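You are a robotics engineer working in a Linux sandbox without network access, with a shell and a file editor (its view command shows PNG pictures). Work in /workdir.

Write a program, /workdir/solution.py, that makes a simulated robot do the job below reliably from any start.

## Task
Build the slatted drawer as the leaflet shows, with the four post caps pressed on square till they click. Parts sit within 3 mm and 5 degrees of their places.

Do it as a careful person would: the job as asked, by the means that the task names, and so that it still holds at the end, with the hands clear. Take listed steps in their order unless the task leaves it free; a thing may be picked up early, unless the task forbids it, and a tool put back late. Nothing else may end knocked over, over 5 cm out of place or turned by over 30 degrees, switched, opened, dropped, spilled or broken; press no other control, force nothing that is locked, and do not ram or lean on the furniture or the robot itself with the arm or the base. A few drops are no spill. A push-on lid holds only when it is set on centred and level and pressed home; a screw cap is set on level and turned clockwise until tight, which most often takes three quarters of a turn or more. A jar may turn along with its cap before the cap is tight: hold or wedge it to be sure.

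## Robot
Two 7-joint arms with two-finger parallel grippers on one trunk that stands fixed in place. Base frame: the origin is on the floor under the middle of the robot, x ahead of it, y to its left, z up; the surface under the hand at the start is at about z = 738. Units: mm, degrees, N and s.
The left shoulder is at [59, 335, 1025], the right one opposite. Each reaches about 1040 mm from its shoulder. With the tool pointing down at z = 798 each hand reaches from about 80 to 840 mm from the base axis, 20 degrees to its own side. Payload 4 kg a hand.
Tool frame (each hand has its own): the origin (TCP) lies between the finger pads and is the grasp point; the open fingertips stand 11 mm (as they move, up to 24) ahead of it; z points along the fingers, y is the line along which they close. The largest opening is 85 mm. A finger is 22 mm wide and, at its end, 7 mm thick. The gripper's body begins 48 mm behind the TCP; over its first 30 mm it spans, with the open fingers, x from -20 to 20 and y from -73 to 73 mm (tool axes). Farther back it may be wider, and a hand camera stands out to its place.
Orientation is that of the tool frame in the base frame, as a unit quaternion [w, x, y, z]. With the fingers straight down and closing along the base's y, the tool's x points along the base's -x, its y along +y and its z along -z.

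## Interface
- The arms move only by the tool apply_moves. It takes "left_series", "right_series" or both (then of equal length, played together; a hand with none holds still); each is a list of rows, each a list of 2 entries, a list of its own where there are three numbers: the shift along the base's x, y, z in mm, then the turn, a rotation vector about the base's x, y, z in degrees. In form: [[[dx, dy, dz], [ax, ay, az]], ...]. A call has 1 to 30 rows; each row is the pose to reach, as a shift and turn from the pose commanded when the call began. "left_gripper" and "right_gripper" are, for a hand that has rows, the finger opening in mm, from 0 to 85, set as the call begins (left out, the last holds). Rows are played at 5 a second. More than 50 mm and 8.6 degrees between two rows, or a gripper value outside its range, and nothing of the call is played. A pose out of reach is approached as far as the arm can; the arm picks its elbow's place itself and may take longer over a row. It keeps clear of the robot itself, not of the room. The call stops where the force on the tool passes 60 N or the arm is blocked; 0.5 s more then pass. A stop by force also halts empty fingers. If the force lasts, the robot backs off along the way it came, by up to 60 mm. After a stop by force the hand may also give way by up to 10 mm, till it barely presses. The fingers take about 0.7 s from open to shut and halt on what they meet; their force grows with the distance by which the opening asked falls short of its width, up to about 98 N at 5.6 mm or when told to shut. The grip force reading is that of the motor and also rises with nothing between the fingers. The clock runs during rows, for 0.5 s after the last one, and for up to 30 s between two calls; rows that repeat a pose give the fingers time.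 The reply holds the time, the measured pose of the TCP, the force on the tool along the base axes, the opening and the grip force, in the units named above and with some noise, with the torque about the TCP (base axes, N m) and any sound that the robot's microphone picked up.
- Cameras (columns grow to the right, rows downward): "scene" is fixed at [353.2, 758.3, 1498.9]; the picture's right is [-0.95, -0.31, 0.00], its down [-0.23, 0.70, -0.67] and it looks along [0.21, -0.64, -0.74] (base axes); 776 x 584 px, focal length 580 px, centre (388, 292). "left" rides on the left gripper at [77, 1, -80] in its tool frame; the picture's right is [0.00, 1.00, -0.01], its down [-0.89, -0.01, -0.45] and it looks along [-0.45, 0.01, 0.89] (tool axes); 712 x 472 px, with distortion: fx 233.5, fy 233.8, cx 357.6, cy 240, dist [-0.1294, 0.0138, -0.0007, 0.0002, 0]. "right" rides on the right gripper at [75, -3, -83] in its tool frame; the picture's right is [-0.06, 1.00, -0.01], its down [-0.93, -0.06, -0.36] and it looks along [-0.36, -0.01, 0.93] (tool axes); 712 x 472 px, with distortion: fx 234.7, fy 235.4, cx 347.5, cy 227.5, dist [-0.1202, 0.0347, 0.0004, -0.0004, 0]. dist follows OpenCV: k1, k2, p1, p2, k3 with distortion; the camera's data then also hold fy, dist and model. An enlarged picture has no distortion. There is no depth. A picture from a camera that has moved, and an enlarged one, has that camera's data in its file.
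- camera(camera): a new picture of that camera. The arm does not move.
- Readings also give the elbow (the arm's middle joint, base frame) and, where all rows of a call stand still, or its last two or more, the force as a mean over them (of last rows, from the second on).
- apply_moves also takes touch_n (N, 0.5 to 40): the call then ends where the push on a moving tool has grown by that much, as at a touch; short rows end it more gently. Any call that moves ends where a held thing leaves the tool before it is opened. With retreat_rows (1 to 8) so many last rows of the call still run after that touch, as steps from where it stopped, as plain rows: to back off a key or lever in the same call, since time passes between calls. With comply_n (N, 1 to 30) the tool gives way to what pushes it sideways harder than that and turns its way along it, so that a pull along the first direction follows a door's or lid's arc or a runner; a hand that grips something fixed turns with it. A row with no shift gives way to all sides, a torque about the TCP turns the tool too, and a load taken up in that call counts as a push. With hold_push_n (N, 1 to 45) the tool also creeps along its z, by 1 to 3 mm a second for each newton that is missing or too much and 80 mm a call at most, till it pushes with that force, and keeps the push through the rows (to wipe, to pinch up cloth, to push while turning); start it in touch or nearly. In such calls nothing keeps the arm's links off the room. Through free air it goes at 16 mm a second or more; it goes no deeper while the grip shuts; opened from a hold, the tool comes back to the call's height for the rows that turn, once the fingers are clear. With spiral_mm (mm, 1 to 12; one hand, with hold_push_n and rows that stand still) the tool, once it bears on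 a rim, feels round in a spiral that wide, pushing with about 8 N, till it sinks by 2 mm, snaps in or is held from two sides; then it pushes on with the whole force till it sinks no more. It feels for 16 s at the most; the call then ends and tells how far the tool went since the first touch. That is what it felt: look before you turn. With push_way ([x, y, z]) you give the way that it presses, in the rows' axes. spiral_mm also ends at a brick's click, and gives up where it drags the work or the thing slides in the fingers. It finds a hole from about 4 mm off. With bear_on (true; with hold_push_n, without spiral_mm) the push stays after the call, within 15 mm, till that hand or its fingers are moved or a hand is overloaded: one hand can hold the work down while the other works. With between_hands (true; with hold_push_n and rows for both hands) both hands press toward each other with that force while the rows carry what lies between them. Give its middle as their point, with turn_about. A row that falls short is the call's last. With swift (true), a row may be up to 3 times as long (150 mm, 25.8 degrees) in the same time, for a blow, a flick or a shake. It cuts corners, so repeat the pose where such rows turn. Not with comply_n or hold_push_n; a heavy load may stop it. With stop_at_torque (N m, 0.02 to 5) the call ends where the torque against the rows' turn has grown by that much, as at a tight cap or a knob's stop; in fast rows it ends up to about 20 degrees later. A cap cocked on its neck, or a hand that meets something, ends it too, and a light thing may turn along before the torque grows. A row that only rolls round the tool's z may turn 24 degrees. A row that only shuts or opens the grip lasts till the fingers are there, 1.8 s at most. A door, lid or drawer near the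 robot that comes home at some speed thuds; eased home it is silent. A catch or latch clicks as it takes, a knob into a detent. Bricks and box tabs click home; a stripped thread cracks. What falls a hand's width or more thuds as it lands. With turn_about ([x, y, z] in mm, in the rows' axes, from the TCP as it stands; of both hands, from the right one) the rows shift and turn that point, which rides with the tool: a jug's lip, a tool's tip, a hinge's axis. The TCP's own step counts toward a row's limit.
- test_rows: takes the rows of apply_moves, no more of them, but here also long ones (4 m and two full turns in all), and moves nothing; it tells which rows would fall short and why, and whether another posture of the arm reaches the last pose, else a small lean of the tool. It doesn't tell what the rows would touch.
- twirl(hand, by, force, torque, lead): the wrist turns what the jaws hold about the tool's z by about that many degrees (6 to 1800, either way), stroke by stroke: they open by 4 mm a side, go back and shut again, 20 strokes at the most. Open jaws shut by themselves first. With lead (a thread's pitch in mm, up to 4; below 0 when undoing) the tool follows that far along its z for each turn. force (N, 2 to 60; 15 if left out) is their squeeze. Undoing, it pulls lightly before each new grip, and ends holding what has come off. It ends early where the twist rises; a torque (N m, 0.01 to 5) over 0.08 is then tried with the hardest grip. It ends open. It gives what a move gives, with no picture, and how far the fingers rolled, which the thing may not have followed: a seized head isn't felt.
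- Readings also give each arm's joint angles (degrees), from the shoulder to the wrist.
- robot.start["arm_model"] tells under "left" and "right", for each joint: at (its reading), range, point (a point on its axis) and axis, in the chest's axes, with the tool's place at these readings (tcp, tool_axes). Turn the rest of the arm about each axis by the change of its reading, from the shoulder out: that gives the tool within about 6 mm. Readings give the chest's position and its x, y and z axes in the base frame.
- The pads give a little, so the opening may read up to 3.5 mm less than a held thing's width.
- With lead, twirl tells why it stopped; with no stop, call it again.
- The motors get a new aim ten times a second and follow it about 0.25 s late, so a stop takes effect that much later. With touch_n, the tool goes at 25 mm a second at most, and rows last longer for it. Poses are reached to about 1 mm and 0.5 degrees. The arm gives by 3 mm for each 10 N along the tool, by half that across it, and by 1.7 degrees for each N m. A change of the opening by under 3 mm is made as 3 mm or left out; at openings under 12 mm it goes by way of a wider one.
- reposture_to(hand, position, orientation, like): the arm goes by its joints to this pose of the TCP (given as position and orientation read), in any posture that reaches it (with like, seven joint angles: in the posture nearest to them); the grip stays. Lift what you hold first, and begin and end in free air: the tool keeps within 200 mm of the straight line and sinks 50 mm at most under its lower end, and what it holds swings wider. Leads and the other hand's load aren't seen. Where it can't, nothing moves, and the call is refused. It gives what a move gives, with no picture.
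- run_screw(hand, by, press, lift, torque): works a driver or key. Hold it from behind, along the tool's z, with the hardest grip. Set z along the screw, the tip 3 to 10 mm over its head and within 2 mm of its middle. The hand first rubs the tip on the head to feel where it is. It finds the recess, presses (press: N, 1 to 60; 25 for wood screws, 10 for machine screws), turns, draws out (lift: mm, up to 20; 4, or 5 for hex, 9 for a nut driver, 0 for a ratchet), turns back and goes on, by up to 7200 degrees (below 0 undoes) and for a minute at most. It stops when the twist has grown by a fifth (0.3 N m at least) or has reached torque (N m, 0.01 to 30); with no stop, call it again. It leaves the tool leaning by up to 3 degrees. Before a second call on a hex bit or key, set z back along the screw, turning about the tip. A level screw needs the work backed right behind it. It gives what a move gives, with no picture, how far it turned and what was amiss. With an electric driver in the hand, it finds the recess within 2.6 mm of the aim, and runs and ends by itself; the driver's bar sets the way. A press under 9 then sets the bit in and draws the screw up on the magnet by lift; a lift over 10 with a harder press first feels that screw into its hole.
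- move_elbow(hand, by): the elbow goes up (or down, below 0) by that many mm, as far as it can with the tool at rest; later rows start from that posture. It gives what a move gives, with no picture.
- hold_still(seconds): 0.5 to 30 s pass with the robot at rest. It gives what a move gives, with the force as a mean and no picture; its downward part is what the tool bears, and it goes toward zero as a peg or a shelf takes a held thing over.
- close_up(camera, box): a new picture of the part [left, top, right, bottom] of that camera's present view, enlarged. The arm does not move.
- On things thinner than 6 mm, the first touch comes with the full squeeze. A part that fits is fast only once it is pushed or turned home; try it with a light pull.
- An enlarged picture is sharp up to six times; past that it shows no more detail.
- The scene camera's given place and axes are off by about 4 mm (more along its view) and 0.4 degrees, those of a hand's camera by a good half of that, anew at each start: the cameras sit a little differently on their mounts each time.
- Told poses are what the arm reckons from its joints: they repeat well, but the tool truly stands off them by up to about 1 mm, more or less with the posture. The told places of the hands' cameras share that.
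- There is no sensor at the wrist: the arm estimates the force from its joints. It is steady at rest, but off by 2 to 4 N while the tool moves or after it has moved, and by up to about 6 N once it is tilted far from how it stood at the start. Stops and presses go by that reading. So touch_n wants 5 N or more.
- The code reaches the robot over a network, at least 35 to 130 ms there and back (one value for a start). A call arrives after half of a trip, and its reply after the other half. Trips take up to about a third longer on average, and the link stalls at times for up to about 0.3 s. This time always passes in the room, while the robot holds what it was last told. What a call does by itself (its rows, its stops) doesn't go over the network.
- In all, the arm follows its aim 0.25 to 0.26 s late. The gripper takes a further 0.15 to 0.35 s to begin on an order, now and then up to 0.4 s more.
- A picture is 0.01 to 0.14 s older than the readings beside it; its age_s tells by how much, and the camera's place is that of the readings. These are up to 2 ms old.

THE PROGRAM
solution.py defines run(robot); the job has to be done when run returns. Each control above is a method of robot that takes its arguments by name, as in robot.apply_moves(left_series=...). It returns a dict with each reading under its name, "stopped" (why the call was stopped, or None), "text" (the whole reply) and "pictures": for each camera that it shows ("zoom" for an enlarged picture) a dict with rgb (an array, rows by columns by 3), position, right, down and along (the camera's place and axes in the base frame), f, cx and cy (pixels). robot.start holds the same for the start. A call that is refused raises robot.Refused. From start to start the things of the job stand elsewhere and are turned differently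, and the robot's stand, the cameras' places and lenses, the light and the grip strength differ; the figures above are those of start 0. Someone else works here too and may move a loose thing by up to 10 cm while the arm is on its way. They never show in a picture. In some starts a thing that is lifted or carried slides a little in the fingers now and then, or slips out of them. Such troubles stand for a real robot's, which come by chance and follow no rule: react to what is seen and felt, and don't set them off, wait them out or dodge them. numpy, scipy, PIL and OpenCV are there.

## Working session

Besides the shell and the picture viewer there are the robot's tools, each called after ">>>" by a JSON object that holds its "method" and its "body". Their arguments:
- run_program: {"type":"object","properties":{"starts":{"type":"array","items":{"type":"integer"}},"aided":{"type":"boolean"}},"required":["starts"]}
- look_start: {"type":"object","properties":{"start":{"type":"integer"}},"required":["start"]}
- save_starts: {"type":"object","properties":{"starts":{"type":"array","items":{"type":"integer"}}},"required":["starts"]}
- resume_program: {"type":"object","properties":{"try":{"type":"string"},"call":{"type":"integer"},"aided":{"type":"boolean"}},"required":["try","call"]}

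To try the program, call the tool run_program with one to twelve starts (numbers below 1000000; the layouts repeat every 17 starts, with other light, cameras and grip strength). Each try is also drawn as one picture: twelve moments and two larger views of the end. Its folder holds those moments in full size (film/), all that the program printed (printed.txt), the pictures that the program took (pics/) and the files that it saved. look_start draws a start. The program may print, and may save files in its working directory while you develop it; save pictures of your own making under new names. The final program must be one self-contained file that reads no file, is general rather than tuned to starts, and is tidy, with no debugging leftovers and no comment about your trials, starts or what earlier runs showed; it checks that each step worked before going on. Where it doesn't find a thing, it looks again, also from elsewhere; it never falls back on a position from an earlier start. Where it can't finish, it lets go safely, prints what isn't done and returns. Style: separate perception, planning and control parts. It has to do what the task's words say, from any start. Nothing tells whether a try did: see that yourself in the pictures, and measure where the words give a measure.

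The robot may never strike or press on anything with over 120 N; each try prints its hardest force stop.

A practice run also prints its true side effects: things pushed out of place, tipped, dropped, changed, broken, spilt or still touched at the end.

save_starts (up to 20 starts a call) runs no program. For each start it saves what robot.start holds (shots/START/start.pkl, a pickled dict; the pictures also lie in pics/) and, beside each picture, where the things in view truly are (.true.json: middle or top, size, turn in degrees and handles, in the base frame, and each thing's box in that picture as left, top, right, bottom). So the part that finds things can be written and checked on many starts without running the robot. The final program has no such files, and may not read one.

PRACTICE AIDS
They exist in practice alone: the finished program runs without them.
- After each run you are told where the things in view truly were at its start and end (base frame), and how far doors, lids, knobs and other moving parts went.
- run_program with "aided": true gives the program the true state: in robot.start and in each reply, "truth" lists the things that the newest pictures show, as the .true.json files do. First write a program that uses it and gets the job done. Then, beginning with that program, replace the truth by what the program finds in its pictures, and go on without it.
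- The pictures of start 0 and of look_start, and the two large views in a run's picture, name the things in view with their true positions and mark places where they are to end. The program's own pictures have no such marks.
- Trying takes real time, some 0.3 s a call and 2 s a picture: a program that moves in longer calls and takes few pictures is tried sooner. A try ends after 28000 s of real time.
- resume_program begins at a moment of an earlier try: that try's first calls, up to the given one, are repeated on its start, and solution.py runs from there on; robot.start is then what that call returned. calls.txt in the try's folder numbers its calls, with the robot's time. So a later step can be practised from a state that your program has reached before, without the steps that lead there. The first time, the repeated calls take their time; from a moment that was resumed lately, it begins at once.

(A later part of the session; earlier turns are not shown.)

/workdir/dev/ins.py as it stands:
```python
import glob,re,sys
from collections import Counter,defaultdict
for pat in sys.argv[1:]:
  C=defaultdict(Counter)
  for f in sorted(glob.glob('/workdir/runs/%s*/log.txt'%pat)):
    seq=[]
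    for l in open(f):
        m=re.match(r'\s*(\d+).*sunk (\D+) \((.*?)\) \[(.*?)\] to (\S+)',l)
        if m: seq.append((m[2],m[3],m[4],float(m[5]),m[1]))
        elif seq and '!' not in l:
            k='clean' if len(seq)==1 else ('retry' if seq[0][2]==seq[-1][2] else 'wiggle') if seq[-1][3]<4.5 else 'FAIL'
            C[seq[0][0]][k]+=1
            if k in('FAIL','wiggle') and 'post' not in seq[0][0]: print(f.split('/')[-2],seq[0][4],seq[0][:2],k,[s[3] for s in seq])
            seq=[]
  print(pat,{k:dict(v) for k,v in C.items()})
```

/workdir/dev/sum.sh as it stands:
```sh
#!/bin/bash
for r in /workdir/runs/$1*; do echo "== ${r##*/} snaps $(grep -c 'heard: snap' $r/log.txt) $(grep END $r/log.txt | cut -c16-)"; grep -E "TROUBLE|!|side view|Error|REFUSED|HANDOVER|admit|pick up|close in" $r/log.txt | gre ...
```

>>> {"method": "run_program", "body": {"starts": [219,232,234,236,238,253,230,225,231,233], "aided": true}}

```text
start 219: the program ran to its end; ended at 713 s after 355 calls; force stops 0; side effects: none; picture: runs/027_start219/film.png
truly, at the start (base frame, mm): drawer bottom middle [595.0, -92.0, 745.0], turned -2.0 degrees; corner post middle [555.0, -307.0, 801.0], turned -93.0 degrees; corner post middle [552.0, -369.0, 801.0], turned -93.0 degrees; corner post middle [549.0, -430.0, 801.0], turned -3.0 degrees; corner post middle [546.0, -491.0, 801.0], turned 90.0 degrees; long slat middle [504.0, 215.0, 772.0], turned 66.0 degrees; long slat middle [537.0, 201.0, 772.0], turned 66.0 degrees; long slat middle [570.0, 187.0, 772.0], turned 66.0 degrees; long slat middle [603.0, 172.0, 772.0], turned 66.0 degrees; short slat middle [645.0, 106.0, 772.0], turned 82.0 degrees; short slat middle [680.0, 101.0, 772.0], turned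 82.0 degrees; short slat middle [716.0, 96.0, 772.0], turned 82.0 degrees; short slat middle [751.0, 91.0, 772.0], turned 82.0 degrees; divider middle [787.0, 85.0, 799.0], turned 82.0 degrees; post cap middle [736.0, -411.0, 743.0], turned -163.0 degrees; post cap middle [543.0, -573.0, 743.0], turned 56.0 degrees
truly, at the end (base frame, mm): drawer bottom middle [597.0, -92.0, 745.0], turned -3.0 degrees; corner post middle [722.0, -24.0, 799.0], turned 177.0 degrees; corner post middle [715.0, -172.0, 799.0], turned 87.0 degrees; corner post middle [472.0, -160.0, 799.0], turned -3.0 degrees; corner post middle [480.0, -12.0, 799.0], turned -93.0 degrees; long slat middle [594.0, -166.0, 826.0], turned -3.0 degrees; long slat middle [594.0, -166.0, 778.0], turned -3.0 degrees; long slat middle [601.0, -18.0, 826.0], turned 177.0 degrees; long slat middle [601.0, -18.0, 778.0], turned 177.0 degrees; short slat middle [719.0, -98.0, 778.0], turned 87.0 degrees; short slat middle [476.0, -86.0, 778.0], turned 87.0 degrees; short slat middle [476.0, -85.0, 826.0], turned 87.0 degrees; short slat middle [719.0, -98.0, 826.0], turned 88.0 degrees; divider middle [597.0, -92.0, 788.0], turned 87.0 degrees; post cap middle [715.0, -172.0, 858.0], turned 177.0 degrees; post cap middle [722.0, -24.0, 858.0], turned -3.0 degrees
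The drawer is built, and all four caps have clicked.

start 232: the program ran to its end; ended at 665 s after 334 calls; force stops 0; side effects: none; picture: runs/027_start232/film.png
truly, at the start (base frame, mm): drawer bottom middle [535.0, 277.0, 757.0], turned 4.0 degrees; corner post middle [704.0, 62.0, 810.0], turned -116.0 degrees; corner post middle [682.0, 7.0, 810.0], turned 69.0 degrees; corner post middle [660.0, -47.0, 810.0], turned -22.0 degrees; corner post middle [638.0, -101.0, 810.0], turned 68.0 degrees; long slat middle [287.0, 513.0, 782.0], turned 88.0 degrees; long slat middle [321.0, 511.0, 782.0], turned 88.0 degrees; long slat middle [356.0, 510.0, 782.0], turned 88.0 degrees; long slat middle [390.0, 509.0, 782.0], turned 88.0 degrees; short slat middle [534.0, 452.0, 782.0], turned 106.0 degrees; short slat middle [567.0, 462.0, 782.0], turned 106.0 degrees; short slat middle [600.0, 471.0, 782.0], turned 106.0 degrees; short slat middle [633.0, 480.0, 782.0], turned 106.0 degrees; divider middle [665.0, 490.0, 807.0], turned 106.0 degrees; post cap middle [360.0, 83.0, 755.0], turned 159.0 degrees; post cap middle [415.0, -148.0, 755.0], turned 89.0 degrees
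truly, at the end (base frame, mm): drawer bottom middle [536.0, 276.0, 757.0], turned 4.0 degrees; corner post middle [648.0, 353.0, 808.0], turned -176.0 degrees; corner post middle [657.0, 212.0, 808.0], turned 94.0 degrees; corner post middle [417.0, 339.0, 808.0], turned -86.0 degrees; corner post middle [425.0, 198.0, 808.0], turned 3.0 degrees; long slat middle [541.0, 205.0, 834.0], turned 4.0 degrees; long slat middle [533.0, 346.0, 834.0], turned 4.0 degrees; long slat middle [542.0, 205.0, 788.0], turned 4.0 degrees; long slat middle [532.0, 346.0, 788.0], turned 3.0 degrees; short slat middle [421.0, 268.0, 788.0], turned 93.0 degrees; short slat middle [652.0, 282.0, 788.0], turned 93.0 degrees; short slat middle [652.0, 283.0, 834.0], turned 93.0 degrees; short slat middle [421.0, 269.0, 834.0], turned 93.0 degrees; divider middle [537.0, 276.0, 797.0], turned 94.0 degrees; post cap middle [425.0, 198.0, 864.0], turned -177.0 degrees; post cap middle [648.0, 353.0, 864.0], turned 93.0 degrees
The drawer is built, and all four caps have clicked.

start 234: the program ran to its end; ended at 926 s after 451 calls; force stops 0; side effects: none; picture: runs/027_start234/film.png
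truly, at the start (base frame, mm): drawer bottom middle [593.0, -23.0, 758.0], turned 71.0 degrees; corner post middle [566.0, -225.0, 809.0], turned -27.0 degrees; corner post middle [544.0, -276.0, 809.0], turned 162.0 degrees; corner post middle [522.0, -326.0, 809.0], turned -20.0 degrees; corner post middle [500.0, -377.0, 809.0], turned 151.0 degrees; long slat middle [507.0, 300.0, 782.0], turned 78.0 degrees; long slat middle [539.0, 293.0, 782.0], turned -101.0 degrees; long slat middle [570.0, 287.0, 782.0], turned 78.0 degrees; long slat middle [602.0, 280.0, 782.0], turned 78.0 degrees; short slat middle [732.0, 251.0, 782.0], turned -101.0 degrees; short slat middle [764.0, 245.0, 782.0], turned 79.0 degrees; short slat middle [795.0, 239.0, 782.0], turned 79.0 degrees; short slat middle [827.0, 232.0, 782.0], turned 79.0 degrees; divider middle [859.0, 226.0, 806.0], turned 79.0 degrees; post cap middle [658.0, -217.0, 756.0], turned -154.0 degrees; post cap middle [487.0, -449.0, 756.0], turned -122.0 degrees
truly, at the end (base frame, mm): drawer bottom middle [594.0, -23.0, 758.0], turned 71.0 degrees; corner post middle [495.0, -105.0, 807.0], turned -19.0 degrees; corner post middle [622.0, -148.0, 807.0], turned 71.0 degrees; corner post middle [566.0, 103.0, 807.0], turned -109.0 degrees; corner post middle [693.0, 60.0, 807.0], turned 161.0 degrees; long slat middle [658.0, -44.0, 788.0], turned 71.0 degrees; long slat middle [658.0, -44.0, 831.0], turned -109.0 degrees; long slat middle [531.0, -1.0, 788.0], turned 71.0 degrees; long slat middle [530.0, -2.0, 831.0], turned -109.0 degrees; short slat middle [629.0, 81.0, 788.0], turned 161.0 degrees; short slat middle [559.0, -127.0, 788.0], turned -19.0 degrees; short slat middle [629.0, 81.0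, 831.0], turned -19.0 degrees; short slat middle [559.0, -127.0, 831.0], turned -19.0 degrees; divider middle [594.0, -23.0, 796.0], turned 161.0 degrees; post cap middle [622.0, -148.0, 859.0], turned -109.0 degrees; post cap middle [566.0, 103.0, 859.0], turned -19.0 degrees
The drawer is built, and all four caps have clicked.

start 236: the program ran to its end; ended at 735 s after 367 calls; force stops 0; side effects: none; picture: runs/027_start236/film.png
truly, at the start (base frame, mm): drawer bottom middle [596.0, -92.0, 745.0], turned -2.0 degrees; corner post middle [555.0, -307.0, 801.0], turned -93.0 degrees; corner post middle [552.0, -368.0, 801.0], turned -93.0 degrees; corner post middle [549.0, -429.0, 801.0], turned -3.0 degrees; corner post middle [546.0, -491.0, 801.0], turned 87.0 degrees; long slat middle [504.0, 216.0, 772.0], turned 66.0 degrees; long slat middle [537.0, 201.0, 772.0], turned 66.0 degrees; long slat middle [570.0, 187.0, 772.0], turned 66.0 degrees; long slat middle [603.0, 173.0, 772.0], turned 66.0 degrees; short slat middle [645.0, 107.0, 772.0], turned 82.0 degrees; short slat middle [680.0, 101.0, 772.0], turned 82.0 degrees; short slat middle [716.0, 96.0, 772.0], turned 82.0 degrees; short slat middle [751.0, 91.0, 772.0], turned 82.0 degrees; divider middle [787.0, 86.0, 799.0], turned 82.0 degrees; post cap middle [736.0, -411.0, 743.0], turned -162.0 degrees; post cap middle [544.0, -573.0, 743.0], turned 56.0 degrees
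truly, at the end (base frame, mm): drawer bottom middle [601.0, -91.0, 745.0], turned -2.0 degrees; corner post middle [720.0, -169.0, 799.0], turned 88.0 degrees; corner post middle [725.0, -21.0, 799.0], turned 177.0 degrees; corner post middle [477.0, -162.0, 799.0], turned -2.0 degrees; corner post middle [482.0, -13.0, 799.0], turned -92.0 degrees; long slat middle [599.0, -165.0, 778.0], turned -2.0 degrees; long slat middle [599.0, -166.0, 826.0], turned -2.0 degrees; long slat middle [604.0, -17.0, 778.0], turned 178.0 degrees; long slat middle [603.0, -17.0, 826.0], turned 178.0 degrees; short slat middle [723.0, -95.0, 778.0], turned 88.0 degrees; short slat middle [480.0, -87.0, 778.0], turned 88.0 degrees; short slat middle [480.0, -88.0, 826.0], turned 88.0 degrees; short slat middle [723.0, -96.0, 826.0], turned 88.0 degrees; divider middle [601.0, -91.0, 788.0], turned 88.0 degrees; post cap middle [720.0, -169.0, 858.0], turned 179.0 degrees; post cap middle [725.0, -21.0, 858.0], turned -2.0 degrees
The drawer is built, and all four caps have clicked.

start 238: the program ran to its end; ended at 768 s after 376 calls; force stops 0; side effects: none; picture: runs/027_start238/film.png
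truly, at the start (base frame, mm): drawer bottom middle [531.0, 40.0, 747.0], turned -85.0 degrees; corner post middle [680.0, -174.0, 798.0], turned 140.0 degrees; corner post middle [645.0, -216.0, 798.0], turned 44.0 degrees; corner post middle [610.0, -258.0, 798.0], turned -40.0 degrees; corner post middle [575.0, -300.0, 798.0], turned -42.0 degrees; long slat middle [432.0, 406.0, 771.0], turned 74.0 degrees; long slat middle [463.0, 397.0, 771.0], turned 74.0 degrees; long slat middle [494.0, 389.0, 771.0], turned 74.0 degrees; long slat middle [525.0, 380.0, 771.0], turned 74.0 degrees; short slat middle [694.0, 316.0, 771.0], turned 71.0 degrees; short slat middle [725.0, 305.0, 771.0], turned 71.0 degrees; short slat middle [755.0, 294.0, 771.0], turned 71.0 degrees; short slat middle [785.0, 284.0, 771.0], turned 71.0 degrees; divider middle [816.0, 273.0, 795.0], turned 71.0 degrees; post cap middle [564.0, -158.0, 745.0], turned -4.0 degrees; post cap middle [326.0, -105.0, 745.0], turned 94.0 degrees
truly, at the end (base frame, mm): drawer bottom middle [530.0, 39.0, 747.0], turned -85.0 degrees; corner post middle [587.0, 154.0, 796.0], turned -175.0 degrees; corner post middle [607.0, -63.0, 796.0], turned 95.0 degrees; corner post middle [474.0, -76.0, 796.0], turned 5.0 degrees; corner post middle [454.0, 141.0, 796.0], turned -85.0 degrees; long slat middle [597.0, 45.0, 820.0], turned -85.0 degrees; long slat middle [597.0, 45.0, 777.0], turned -85.0 degrees; long slat middle [464.0, 33.0, 777.0], turned -85.0 degrees; long slat middle [464.0, 32.0, 820.0], turned -85.0 degrees; short slat middle [520.0, 148.0, 777.0], turned 5.0 degrees; short slat middle [540.0, -70.0, 777.0], turned -175.0 degrees; short slat middle [540.0, -70.0, 820.0], turned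 6.0 degrees; short slat middle [521.0, 148.0, 820.0], turned -174.0 degrees; divider middle [531.0, 39.0, 785.0], turned -175.0 degrees; post cap middle [474.0, -76.0, 848.0], turned -175.0 degrees; post cap middle [454.0, 141.0, 848.0], turned 95.0 degrees
The drawer is built, and all four caps have clicked.

start 253: the program ran to its end; ended at 835 s after 419 calls; force stops 0; side effects: none; picture: runs/027_start253/film.png
truly, at the start (base frame, mm): drawer bottom middle [596.0, -92.0, 745.0], turned -2.0 degrees; corner post middle [555.0, -307.0, 801.0], turned -93.0 degrees; corner post middle [552.0, -368.0, 801.0], turned -93.0 degrees; corner post middle [549.0, -429.0, 801.0], turned -3.0 degrees; corner post middle [546.0, -491.0, 801.0], turned 90.0 degrees; long slat middle [504.0, 216.0, 772.0], turned 66.0 degrees; long slat middle [537.0, 201.0, 772.0], turned 66.0 degrees; long slat middle [570.0, 187.0, 772.0], turned 66.0 degrees; long slat middle [603.0, 173.0, 772.0], turned 66.0 degrees; short slat middle [645.0, 107.0, 772.0], turned 82.0 degrees; short slat middle [680.0, 101.0, 772.0], turned 82.0 degrees; short slat middle [716.0, 96.0, 772.0], turned 82.0 degrees; short slat middle [751.0, 91.0, 772.0], turned 82.0 degrees; divider middle [787.0, 86.0, 799.0], turned 82.0 degrees; post cap middle [736.0, -411.0, 743.0], turned -162.0 degrees; post cap middle [544.0, -573.0, 743.0], turned 56.0 degrees
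truly, at the end (base frame, mm): drawer bottom middle [597.0, -92.0, 745.0], turned -3.0 degrees; corner post middle [722.0, -24.0, 799.0], turned 177.0 degrees; corner post middle [715.0, -172.0, 799.0], turned 87.0 degrees; corner post middle [473.0, -160.0, 799.0], turned -3.0 degrees; corner post middle [479.0, -12.0, 799.0], turned -92.0 degrees; long slat middle [594.0, -166.0, 778.0], turned -3.0 degrees; long slat middle [595.0, -166.0, 826.0], turned -3.0 degrees; long slat middle [601.0, -18.0, 826.0], turned 177.0 degrees; long slat middle [601.0, -18.0, 778.0], turned 177.0 degrees; short slat middle [719.0, -98.0, 778.0], turned 87.0 degrees; short slat middle [476.0, -86.0, 778.0], turned 87.0 degrees; short slat middle [476.0, -86.0, 826.0], turned 87.0 degrees; short slat middle [719.0, -99.0, 826.0], turned 87.0 degrees; divider middle [597.0, -92.0, 788.0], turned 87.0 degrees; post cap middle [715.0, -172.0, 858.0], turned -3.0 degrees; post cap middle [722.0, -24.0, 858.0], turned -3.0 degrees
The drawer is built, and all four caps have clicked.

start 230: the program ran to its end; ended at 701 s after 354 calls; force stops 0; side effects: none; picture: runs/027_start230/film.png
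truly, at the start (base frame, mm): drawer bottom middle [572.0, 83.0, 746.0], turned -96.0 degrees; corner post middle [604.0, -214.0, 798.0], turned 127.0 degrees; corner post middle [637.0, -259.0, 798.0], turned 34.0 degrees; corner post middle [670.0, -305.0, 798.0], turned 121.0 degrees; corner post middle [704.0, -351.0, 798.0], turned 132.0 degrees; long slat middle [409.0, 439.0, 771.0], turned 81.0 degrees; long slat middle [442.0, 434.0, 771.0], turned 81.0 degrees; long slat middle [475.0, 429.0, 771.0], turned 81.0 degrees; long slat middle [508.0, 424.0, 771.0], turned 81.0 degrees; short slat middle [612.0, 401.0, 771.0], turned 77.0 degrees; short slat middle [644.0, 394.0, 771.0], turned 77.0 degrees; short slat middle [677.0, 386.0, 771.0], turned -104.0 degrees; short slat middle [709.0, 379.0, 771.0], turned 77.0 degrees; divider middle [741.0, 372.0, 795.0], turned 77.0 degrees; post cap middle [678.0, -19.0, 744.0], turned -102.0 degrees; post cap middle [440.0, -238.0, 744.0], turned 63.0 degrees
truly, at the end (base frame, mm): drawer bottom middle [570.0, 80.0, 746.0], turned -96.0 degrees; corner post middle [650.0, 185.0, 796.0], turned 173.0 degrees; corner post middle [627.0, -38.0, 796.0], turned 84.0 degrees; corner post middle [491.0, -24.0, 796.0], turned -6.0 degrees; corner post middle [515.0, 199.0, 796.0], turned -96.0 degrees; long slat middle [503.0, 87.0, 821.0], turned -96.0 degrees; long slat middle [638.0, 73.0, 821.0], turned 84.0 degrees; long slat middle [638.0, 73.0, 777.0], turned 84.0 degrees; long slat middle [503.0, 88.0, 777.0], turned 84.0 degrees; short slat middle [559.0, -31.0, 777.0], turned 174.0 degrees; short slat middle [582.0, 192.0, 777.0], turned 174.0 degrees; short slat middle [559.0, -31.0, 821.0], turned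 -6.0 degrees; short slat middle [582.0, 192.0, 821.0], turned 174.0 degrees; divider middle [570.0, 81.0, 786.0], turned -6.0 degrees; post cap middle [627.0, -38.0, 850.0], turned 85.0 degrees; post cap middle [650.0, 185.0, 850.0], turned 84.0 degrees
The drawer is built, and all four caps have clicked.

start 225: the program ran to its end; ended at 785 s after 381 calls; force stops 0; side effects: none; picture: runs/027_start225/film.png
truly, at the start (base frame, mm): drawer bottom middle [390.0, -53.0, 752.0], turned -92.0 degrees; corner post middle [492.0, -258.0, 809.0], turned -13.0 degrees; corner post middle [478.0, -318.0, 809.0], turned -103.0 degrees; corner post middle [464.0, -377.0, 809.0], turned 171.0 degrees; corner post middle [449.0, -437.0, 809.0], turned -16.0 degrees; long slat middle [319.0, 236.0, 779.0], turned 85.0 degrees; long slat middle [355.0, 233.0, 779.0], turned 85.0 degrees; long slat middle [391.0, 230.0, 779.0], turned -94.0 degrees; long slat middle [427.0, 226.0, 779.0], turned 85.0 degrees; short slat middle [519.0, 246.0, 779.0], turned 82.0 degrees; short slat middle [554.0, 241.0, 779.0], turned 82.0 degrees; short slat middle [590.0, 235.0, 779.0], turned 82.0 degrees; short slat middle [626.0, 230.0, 779.0], turned 82.0 degrees; divider middle [661.0, 225.0, 806.0], turned 82.0 degrees; post cap middle [302.0, -359.0, 750.0], turned 94.0 degrees; post cap middle [257.0, -265.0, 750.0], turned -178.0 degrees
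truly, at the end (base frame, mm): drawer bottom middle [391.0, -51.0, 752.0], turned -92.0 degrees; corner post middle [313.0, -171.0, 807.0], turned -2.0 degrees; corner post middle [320.0, 73.0, 807.0], turned -92.0 degrees; corner post middle [469.0, 69.0, 807.0], turned 178.0 degrees; corner post middle [461.0, -175.0, 807.0], turned 88.0 degrees; long slat middle [316.0, -49.0, 833.0], turned 88.0 degrees; long slat middle [465.0, -54.0, 786.0], turned 88.0 degrees; long slat middle [317.0, -48.0, 786.0], turned -92.0 degrees; long slat middle [465.0, -53.0, 833.0], turned 88.0 degrees; short slat middle [387.0, -173.0, 786.0], turned 178.0 degrees; short slat middle [394.0, 71.0, 786.0], turned 178.0 degrees; short slat middle [387.0, -173.0, 833.0], turned 178.0 degrees; short slat middle [394.0, 71.0, 833.0], turned 178.0 degrees; divider middle [390.0, -51.0, 795.0], turned 178.0 degrees; post cap middle [313.0, -171.0, 865.0], turned 178.0 degrees; post cap middle [320.0, 73.0, 865.0], turned -92.0 degrees
The drawer is built, and all four caps have clicked.

start 231: the program ran to its end; ended at 694 s after 376 calls; force stops 0; side effects: none; picture: runs/027_start231/film.png
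truly, at the start (base frame, mm): drawer bottom middle [583.0, 38.0, 746.0], turned -102.0 degrees; corner post middle [639.0, -201.0, 796.0], turned -19.0 degrees; corner post middle [625.0, -254.0, 796.0], turned -15.0 degrees; corner post middle [610.0, -306.0, 796.0], turned 159.0 degrees; corner post middle [596.0, -359.0, 796.0], turned -104.0 degrees; long slat middle [382.0, 342.0, 770.0], turned 82.0 degrees; long slat middle [414.0, 338.0, 770.0], turned 82.0 degrees; long slat middle [446.0, 333.0, 770.0], turned 82.0 degrees; long slat middle [477.0, 329.0, 770.0], turned 82.0 degrees; short slat middle [600.0, 335.0, 770.0], turned 97.0 degrees; short slat middle [632.0, 339.0, 770.0], turned 97.0 degrees; short slat middle [664.0, 342.0, 770.0], turned 97.0 degrees; short slat middle [695.0, 346.0, 770.0], turned 97.0 degrees; divider middle [727.0, 350.0, 793.0], turned 97.0 degrees; post cap middle [434.0, 76.0, 744.0], turned -145.0 degrees; post cap middle [739.0, -440.0, 744.0], turned 173.0 degrees
truly, at the end (base frame, mm): drawer bottom middle [582.0, 36.0, 746.0], turned -102.0 degrees; corner post middle [495.0, -56.0, 794.0], turned -12.0 degrees; corner post middle [540.0, 156.0, 794.0], turned -102.0 degrees; corner post middle [669.0, 127.0, 794.0], turned 168.0 degrees; corner post middle [624.0, -84.0, 794.0], turned 78.0 degrees; long slat middle [647.0, 22.0, 818.0], turned 78.0 degrees; long slat middle [518.0, 50.0, 818.0], turned 78.0 degrees; long slat middle [518.0, 49.0, 776.0], turned 78.0 degrees; long slat middle [647.0, 22.0, 776.0], turned 78.0 degrees; short slat middle [560.0, -70.0, 776.0], turned 168.0 degrees; short slat middle [605.0, 141.0, 776.0], turned 167.0 degrees; short slat middle [605.0, 142.0, 818.0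], turned 167.0 degrees; short slat middle [560.0, -70.0, 818.0], turned 168.0 degrees; divider middle [582.0, 36.0, 784.0], turned 168.0 degrees; post cap middle [669.0, 127.0, 846.0], turned -12.0 degrees; post cap middle [624.0, -84.0, 846.0], turned 168.0 degrees
The drawer is built, and all four caps have clicked.

start 233: the program ran to its end; ended at 707 s after 346 calls; force stops 0; side effects: none; picture: runs/027_start233/film.png
truly, at the start (base frame, mm): drawer bottom middle [448.0, 116.0, 750.0], turned -5.0 degrees; corner post middle [532.0, -189.0, 801.0], turned -10.0 degrees; corner post middle [522.0, -245.0, 801.0], turned -100.0 degrees; corner post middle [512.0, -300.0, 801.0], turned -94.0 degrees; corner post middle [502.0, -356.0, 801.0], turned 83.0 degrees; long slat middle [426.0, 353.0, 774.0], turned 115.0 degrees; long slat middle [455.0, 367.0, 774.0], turned 115.0 degrees; long slat middle [485.0, 381.0, 774.0], turned 115.0 degrees; long slat middle [515.0, 395.0, 774.0], turned 115.0 degrees; short slat middle [613.0, 349.0, 774.0], turned 105.0 degrees; short slat middle [645.0, 357.0, 774.0], turned 105.0 degrees; short slat middle [677.0, 366.0, 774.0], turned 105.0 degrees; short slat middle [708.0, 374.0, 774.0], turned 105.0 degrees; divider middle [740.0, 383.0, 799.0], turned 105.0 degrees; post cap middle [512.0, -436.0, 748.0], turned -17.0 degrees; post cap middle [403.0, -69.0, 748.0], turned -146.0 degrees
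truly, at the end (base frame, mm): drawer bottom middle [449.0, 116.0, 750.0], turned -5.0 degrees; corner post middle [565.0, 174.0, 800.0], turned 175.0 degrees; corner post middle [343.0, 193.0, 800.0], turned -95.0 degrees; corner post middle [332.0, 57.0, 800.0], turned -5.0 degrees; corner post middle [554.0, 38.0, 800.0], turned 85.0 degrees; long slat middle [453.0, 184.0, 824.0], turned 175.0 degrees; long slat middle [454.0, 184.0, 780.0], turned 175.0 degrees; long slat middle [443.0, 47.0, 824.0], turned 175.0 degrees; long slat middle [443.0, 47.0, 780.0], turned 175.0 degrees; short slat middle [560.0, 106.0, 780.0], turned -95.0 degrees; short slat middle [337.0, 125.0, 780.0], turned -95.0 degrees; short slat middle [560.0, 107.0, 824.0], turned -95.0 degrees; short slat middle [337.0, 125.0, 824.0], turned -95.0 degrees; divider middle [449.0, 116.0, 789.0], turned -95.0 degrees; post cap middle [554.0, 38.0, 853.0], turned 175.0 degrees; post cap middle [343.0, 193.0, 853.0], turned 175.0 degrees
The drawer is built, and all four caps have clicked.
```

```bash
cd /workdir && dev/sum.sh 027 | cut -c1-160 | grep -v "side view" | head -60; python3 dev/ins.py 027 | tail -12 | cut -c1-200; grep -h "track led" runs/027*/log.txt | cut -c12-
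```

```text
== 027_start219 snaps 4 cpu 46 n=15 worst shift 2.2 corner post yaw 1 short slat tilt 0 corner post
== 027_start225 snaps 4 cpu 48 n=15 worst shift 1.7 corner post yaw 0 corner post tilt 0 corner post
== 027_start230 snaps 4 cpu 42 n=15 worst shift 1.9 corner post yaw 1 corner post tilt 0 corner post
== 027_start231 snaps 4 cpu 47 n=15 worst shift 2.0 corner post yaw 1 short slat tilt 0 corner post
253  487.8 TROUBLE a post cap is not where it was seen
== 027_start232 snaps 4 cpu 41 n=15 worst shift 2.6 corner post yaw 1 corner post tilt 0 corner post
== 027_start233 snaps 4 cpu 43 n=15 worst shift 2.2 corner post yaw 0 corner post tilt 0 corner post
== 027_start234 snaps 4 cpu 62 n=15 worst shift 1.4 post cap yaw 0 corner post tilt 0 corner post
330  714.5 TROUBLE a post cap is not where it was seen
== 027_start236 snaps 4 cpu 47 n=15 worst shift 2.1 short slat yaw 1 corner post tilt 0 corner post
== 027_start238 snaps 4 cpu 45 n=15 worst shift 1.7 corner post yaw 1 short slat tilt 0 corner post
== 027_start253 snaps 4 cpu 51 n=15 worst shift 2.6 corner post yaw 1 corner post tilt 0 corner post
335  682.6    ! apply_moves heard: thud / stopped in row 6 (right hand): the held thing left the tool
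336  683.9 TROUBLE a post cap slipped out of the right hand
371  725.6   pick up post cap right 2.2 legs 1 width 32 lean 0 9
375  734.2   close in post cap 0.91 [-1.2 -0.2 0.7 | -0.1 1.4 -0.1] at(737 -283 743, 30) at(736 -283 742, 30) 
379  741.6 HANDOVER post cap right [ 521.   11. 1005.] 170
385  757.8   close in post cap 1.0 [-1.2 -0.4 2.3 | 0.5 -0.2 0.4] at(521 18 1005, -180) at(520 15 1006, 179) 
027_start225 172 ('long slat', '0, 0') FAIL [7.2, 7.3, 7.1]
027_start225 227 ('short slat', '0, 0') FAIL [4.5, 4.5, 4.5]
027_start234 271 ('divider', '0, 0') FAIL [15.7, 7.0, 6.9, 7.0]
027_start234 286 ('divider', '0, 0') FAIL [6.3, 6.3, 5.9]
027_start234 300 ('divider', '1.5, 0') FAIL [10.8, 10.8, 9.7]
027_start234 313 ('divider', '-1.5, 0') FAIL [81.6, 80.5]
027_start236 245 ('long slat', '0, 0') FAIL [45.9, 45.7]
027_start238 131 ('short slat', '0, 0') FAIL [85.5, 85.7]
027_start238 141 ('short slat', '0, 0') FAIL [85.6, 85.5]
027_start253 272 ('divider', '0, 0') wiggle [11.2, 10.4, 1.7]
027 {'corner post': {'wiggle': 7, 'clean': 30, 'retry': 3}, 'short slat': {'clean': 40, 'FAIL': 3}, 'long slat': {'clean': 40, 'FAIL': 2}, 'divider': {'clean': 18, 'retry': 1, 'FAIL': 4, 'wiggle': 1},
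  track led 0.79 0.64 [-2.6 6.5 0.1 | 0.0 0.0 -2.2] 
  track led 0.86 0.74 [-0.2 0.2 0.5 | -0.0 -0.1 0.9] 
  track led 0.88 0.83 [-0.7 -0.1 -0.7 | -0.0 0.0 -0.8] 
  track led 0.86 0.7 [-2.2 5.1 -0.4 | 0.0 0.0 -1.6] 
  track led 0.95 0.89 [-0.2 0.3 0.3 | -0.0 -0.0 0.2] 
  track led 0.91 0.89 [-0.8 0.1 0.6 | -0.1 -0.0 -0.1] 
  track led 0.93 0.85 [-1.8 4.5 0.1 | 0.1 -0.0 -1.2] 
  track led 0.91 0.89 [-1.0 -7.5 0.3 | 0.0 -0.0 1.1] 
```

```bash
cd /workdir && awk '$1>=262 && $1<=330' runs/027_start234/log.txt | grep -vE "lengthwise" | sed -E 's/side view \[[^]]*\]/side view/'| cut -c1-150 | cut -c1-4,12-; echo; awk '$1>=163 && $1<=190' runs/027_start225/log.txt | grep -vE "lengthwise" | sed -E 's/side view \[[^]]*\]/side view/'| cut -c1-150| cut -c1-4,12-; echo;  awk '$1>=124 && $1<=152' runs/027_start238/log.txt | grep -vE "lengthwise" | sed -E 's/side view \[[^]]*\]/side view/'| cut -c1-150| cut -c1-4,12-
```

```text
262   track short rack 0.91 0.86 [-0.3 0.7 -1.0 | -0.0 -0.3 -0.3] [0.1 0.1 0.2] 
262   pinpoint divider 1.0 1.0 [-0.2 -0.5 -0.0 | 0.0 0.0 -0.1] [0.3 0.1] err(0.7 0.6 -0.2, -0.0 tilt 0) 
265   gripped 7.8 7.6 32.7 [0.5, -1.2, -0.1]
268   load divider 0.96 [-0.4 -0.1 6.3 | -0.0 -0.6 -0.1]
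268   track drawer bottom 0.75 0.7 [0.0 0.2 -2.1 | 0.0 -0.1 -0.1] [0.  0.1 0.1] 
271   sunk divider (0, 0) [1.2] to 15.7 [-0.2 -0.1] [0.3, -0.8, -1.0]
272   sunk divider (0, 0) [1.2] to 7.0 [ 0.1 -0.1] [0.1, -0.2, -0.4]
273   sunk divider (0, 0) [1.2] to 6.9 [ 0.3 -0.2] [0.6, 0.4, -1.3]
275   sunk divider (0, 0) [] to 7.0 [ 0.2 -0.2] [0.6, -2.0, 0.1]
280   side view 0.98 [0.2 0.2 6.0 | -0.5 -0.8 -0.5]
280   examine 0.0 [0.0 -4.3 -4.3 | 0.0 0.0 0.0]  err(0.2 0.3 -0.8, 1.1 tilt 45)
283   load divider 0.99 [-0.4 0.2 5.1 | 0.0 -1.6 0.1]
283   track drawer bottom 0.79 0.75 [0.2 -0.4 -2.2 | -0.0 -0.0 -0.0] [0.1 0.1 0.1] 
286   sunk divider (0, 0) [1.2] to 6.3 [ 0.5 -0.2] [0.7, 0.2, 1.0]
287   sunk divider (0, 0) [1.2] to 6.3 [ 0.4 -0.2] [0.6, 1.3, 0.5]
289   sunk divider (0, 0) [] to 5.9 [ 0.2 -0.2] [0.2, 0.5, -0.4]
294   side view 0.97 [0.4 -0.3 5.2 | -0.4 -0.7 -0.4]
294   examine 0.0 [-0.0 -3.7 -3.6 | 0.0 0.0 0.0]  err(0.3 0.4 0.4, 0.9 tilt 45)
297   load divider 0.99 [-0.2 -0.1 0.5 | 0.0 -1.5 0.0]
297   track drawer bottom 0.79 0.76 [-0.1 -0.0 -2.3 | 0.0 0.0 0.0] [0.1 0.1 0.1] 
300   sunk divider (1.5, 0) [1.2] to 10.8 [-0.2  0.3] [0.6, -0.2, 0.1]
301   sunk divider (1.5, 0) [1.2] to 10.8 [-0.3 -0. ] [0.8, 0.4, 0.5]
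303   sunk divider (1.5, 0) [] to 9.7 [-0.9  0.6] [0.9, 0.5, -0.6]
308   side view 0.98 [0.3 -0.1 -0.0 | -0.3 -0.8 -0.7]
308   examine 0.0 [0.0 0.0 0.0 | 0.0 0.0 0.0]  err(0.4 -0.1 -0.2, 1.1 tilt 45)
311   load divider 0.99 [-0.3 -0.1 0.7 | 0.0 -1.5 -0.0]
311   track drawer bottom 0.75 0.71 [0.2 0.2 -2.4 | 0.0 0.0 -0.0] [0.1 0.1 0.1] 
313   sunk divider (-1.5, 0) [1.2] to 81.6 [ 0.1 -0.5] [0.5, 1.0, -0.5]
314   sunk divider (-1.5, 0) [1.2] to 80.5 [ 0.5 -0.9] [-0.2, 0.1, -2.0]
318   side view 0.98 [0.6 0.8 0.4 | -0.2 -2.4 -0.6]
318   examine 0.0 [-1.1 -0.3 -0.3 | -0.0 1.7 -1.7]  err(0.5 0.1 -0.1, 0.5 tilt 45)
321   load divider 1.0 [-0.5 0.1 0.7 | -0.0 -0.8 0.0]
321   track drawer bottom 0.85 0.78 [-0.4 0.0 -2.5 | -0.0 0.1 0.0] [0.1 0.1 0.1] 
324   sunk divider (0, 1.5) [1.2] to 0.7 [0.4 0.4] [1.7, 0.2, -0.7]
327   track drawer bottom 0.8 0.78 [-0.2 -0.0 -1.8 | -0.1 0.1 -0.0] [0.  0.  0.1] 
327   confirm divider 0.99 0.99 0.7 0.1 err(0.2 -0.5 0.3, 0.3 tilt 0) 
327 TRANSFER post cap right tilt -10 cost 6.0 seat [-116.  -71.   91.]
330   track post cap 0.01 0.01 [-0.3 -0.1 -0.0 | 0.0 0.0 0.1] [1.8 2.3 0.7] 
330 TROUBLE a post cap is not where it was seen

163   track long rack 0.98 0.91 [-0.0 0.2 0.0 | -0.0 -0.1 -0.0] [0.1 0.1 0.1] 
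163   pinpoint long slat 0.99 0.99 [-0.1 -0.0 -0.0 | 0.0 -0.0 -0.0] [0.4 0.1] err(-0.0 -0.7 0.7, -0.5 tilt 0) 
166   gripped 8.4 8.5 77.0 [2.2, -0.3, 1.4]
169   load long slat 0.93 [-0.3 -0.5 7.7 | -0.1 1.8 0.1]
169   track drawer bottom 0.92 0.9 [0.4 -0.2 -0.9 | -0.2 0.0 -0.1] [0.1 0.1 0.2] 
172   sunk long slat (0, 0) [1.2] to 7.2 [0.2 0.5] [0.7, -1.4, 1.3]
173   sunk long slat (0, 0) [1.2] to 7.3 [0.2 0.7] [0.8, -0.3, 1.2]
175   sunk long slat (0, 0) [] to 7.1 [0.4 0.5] [1.9, -0.4, 0.4]
179   side view 0.98 [0.5 -0.7 6.9 | 0.1 -0.9 0.5]
179   examine 0.0 [-0.1 4.9 -4.9 | 0.0 0.0 0.0]  err(-0.1 0.4 0.3, -1.2 tilt 45)
182   load long slat 0.95 [-0.6 0.0 3.0 | -0.0 0.6 -0.1]
182   track drawer bottom 0.9 0.89 [-0.2 0.3 -0.2 | -0.0 -0.0 -0.1] [0.1 0.1 0.2] 
185   sunk long slat (0, 0) [1.2] to 4.1 [0.  0.1] [1.2, -1.6, 1.2]
188   track drawer bottom 0.95 0.93 [0.3 0.1 -0.3 | 0.0 0.1 0.1] [0.1 0.1 0.1] 
188   confirm long slat 0.95 0.74 0.4 0.2 err(-0.4 0.1 -0.8, 0.3 tilt 0) 
188 TRANSFER long slat right tilt 0 cost 2.2 seat [  0. -71.   0.]
190   track long rack 0.96 0.89 [0.1 0.3 0.1 | -0.0 -0.1 0.1] [0.1 0.1 0.1] 
190   pinpoint long slat 0.98 0.98 [-0.0 0.1 -0.0 | -0.0 0.0 0.0] [0.4 0.1] err(0.3 -0.0 0.8, -0.2 tilt 0) 

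126   gripped 7.6 7.6 95.5 [-0.4, 0.4, -1.5]
129   load short slat 0.99 [-0.5 -0.5 0.2 | -0.1 0.9 -0.1]
129   track drawer bottom 0.94 0.94 [-1.2 -1.1 -0.4 | -0.1 0.2 0.1] [0.1 0.1 0.2] 
131   sunk short slat (0, 0) [1.2] to 85.5 [ 0.1 -0.3] [1.5, -0.6, -2.1]
132   sunk short slat (0, 0) [1.2] to 85.7 [0.2 0.1] [1.0, -0.6, -0.5]
136   side view 0.99 [0.3 1.6 -0.0 | -0.1 -0.0 -0.4]
136   examine 0.0 [-0.0 0.0 0.0 | 0.0 0.0 0.0]  err(-0.0 0.7 0.2, 0.1 tilt 45)
139   load short slat 0.99 [-0.2 -0.2 -0.1 | -0.1 0.6 -0.0]
139   track drawer bottom 0.95 0.95 [0.1 0.2 -0.3 | -0.0 0.1 -0.1] [0.1 0.1 0.2] 
141   sunk short slat (0, 0) [1.2] to 85.6 [-0.1 -0.3] [0.4, 0.0, -1.0]
142   sunk short slat (0, 0) [1.2] to 85.5 [ 0.1 -0.3] [0.5, -0.8, -0.2]
146   side view 0.99 [-0.2 2.0 -0.1 | -0.0 -0.0 -0.4]
146   examine 0.0 [0.0 0.1 0.1 | 0.0 0.0 0.0]  err(0.4 1.0 0.1, -0.0 tilt 45)
149   load short slat 0.99 [-0.3 -0.1 -0.3 | -0.1 0.4 -0.1]
149   track drawer bottom 0.95 0.94 [-0.1 0.1 -0.3 | -0.0 0.0 0.0] [0.1 0.1 0.2] 
152   sunk short slat (1.5, 0) [1.2] to -0.3 [-0.6 -0.2] [-0.3, -0.7, -0.2]
```

```bash
cd /workdir && ls && wc -l src/* && cat dev/build.sh && grep -n "shift_in_fingers" src/*
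```

```text
dev
pics
runs
shots
solution.py
src
src_v1
start0
   159 src/a_geometry.py
   251 src/b_models.py
   557 src/c_perception.py
   179 src/c_strays.py
   270 src/d_scene.py
   469 src/e_planning.py
   166 src/f_control.py
   524 src/g_job.py
  2575 total
#!/bin/bash
# build.sh -> final solution.py ; build.sh dev [extra] -> with the development harness
cd /workdir
if [ "$1" = dev ]; then cat src/*.py dev/tail.py ${2:+dev/$2.py} > solution.py; else cat src/*.py | grep -v '^ *DEBUG(' > solution.py; fi
python3 dev/names.py; python3 -c "compile(open('solution.py').read(),'solution.py','exec')" && wc -l solution.py
src/c_perception.py:335:def shift_in_fingers(part, pads, view):
src/g_job.py:184:        motion, doubtful = shift_in_fingers(held, hand.pads(), view)
```

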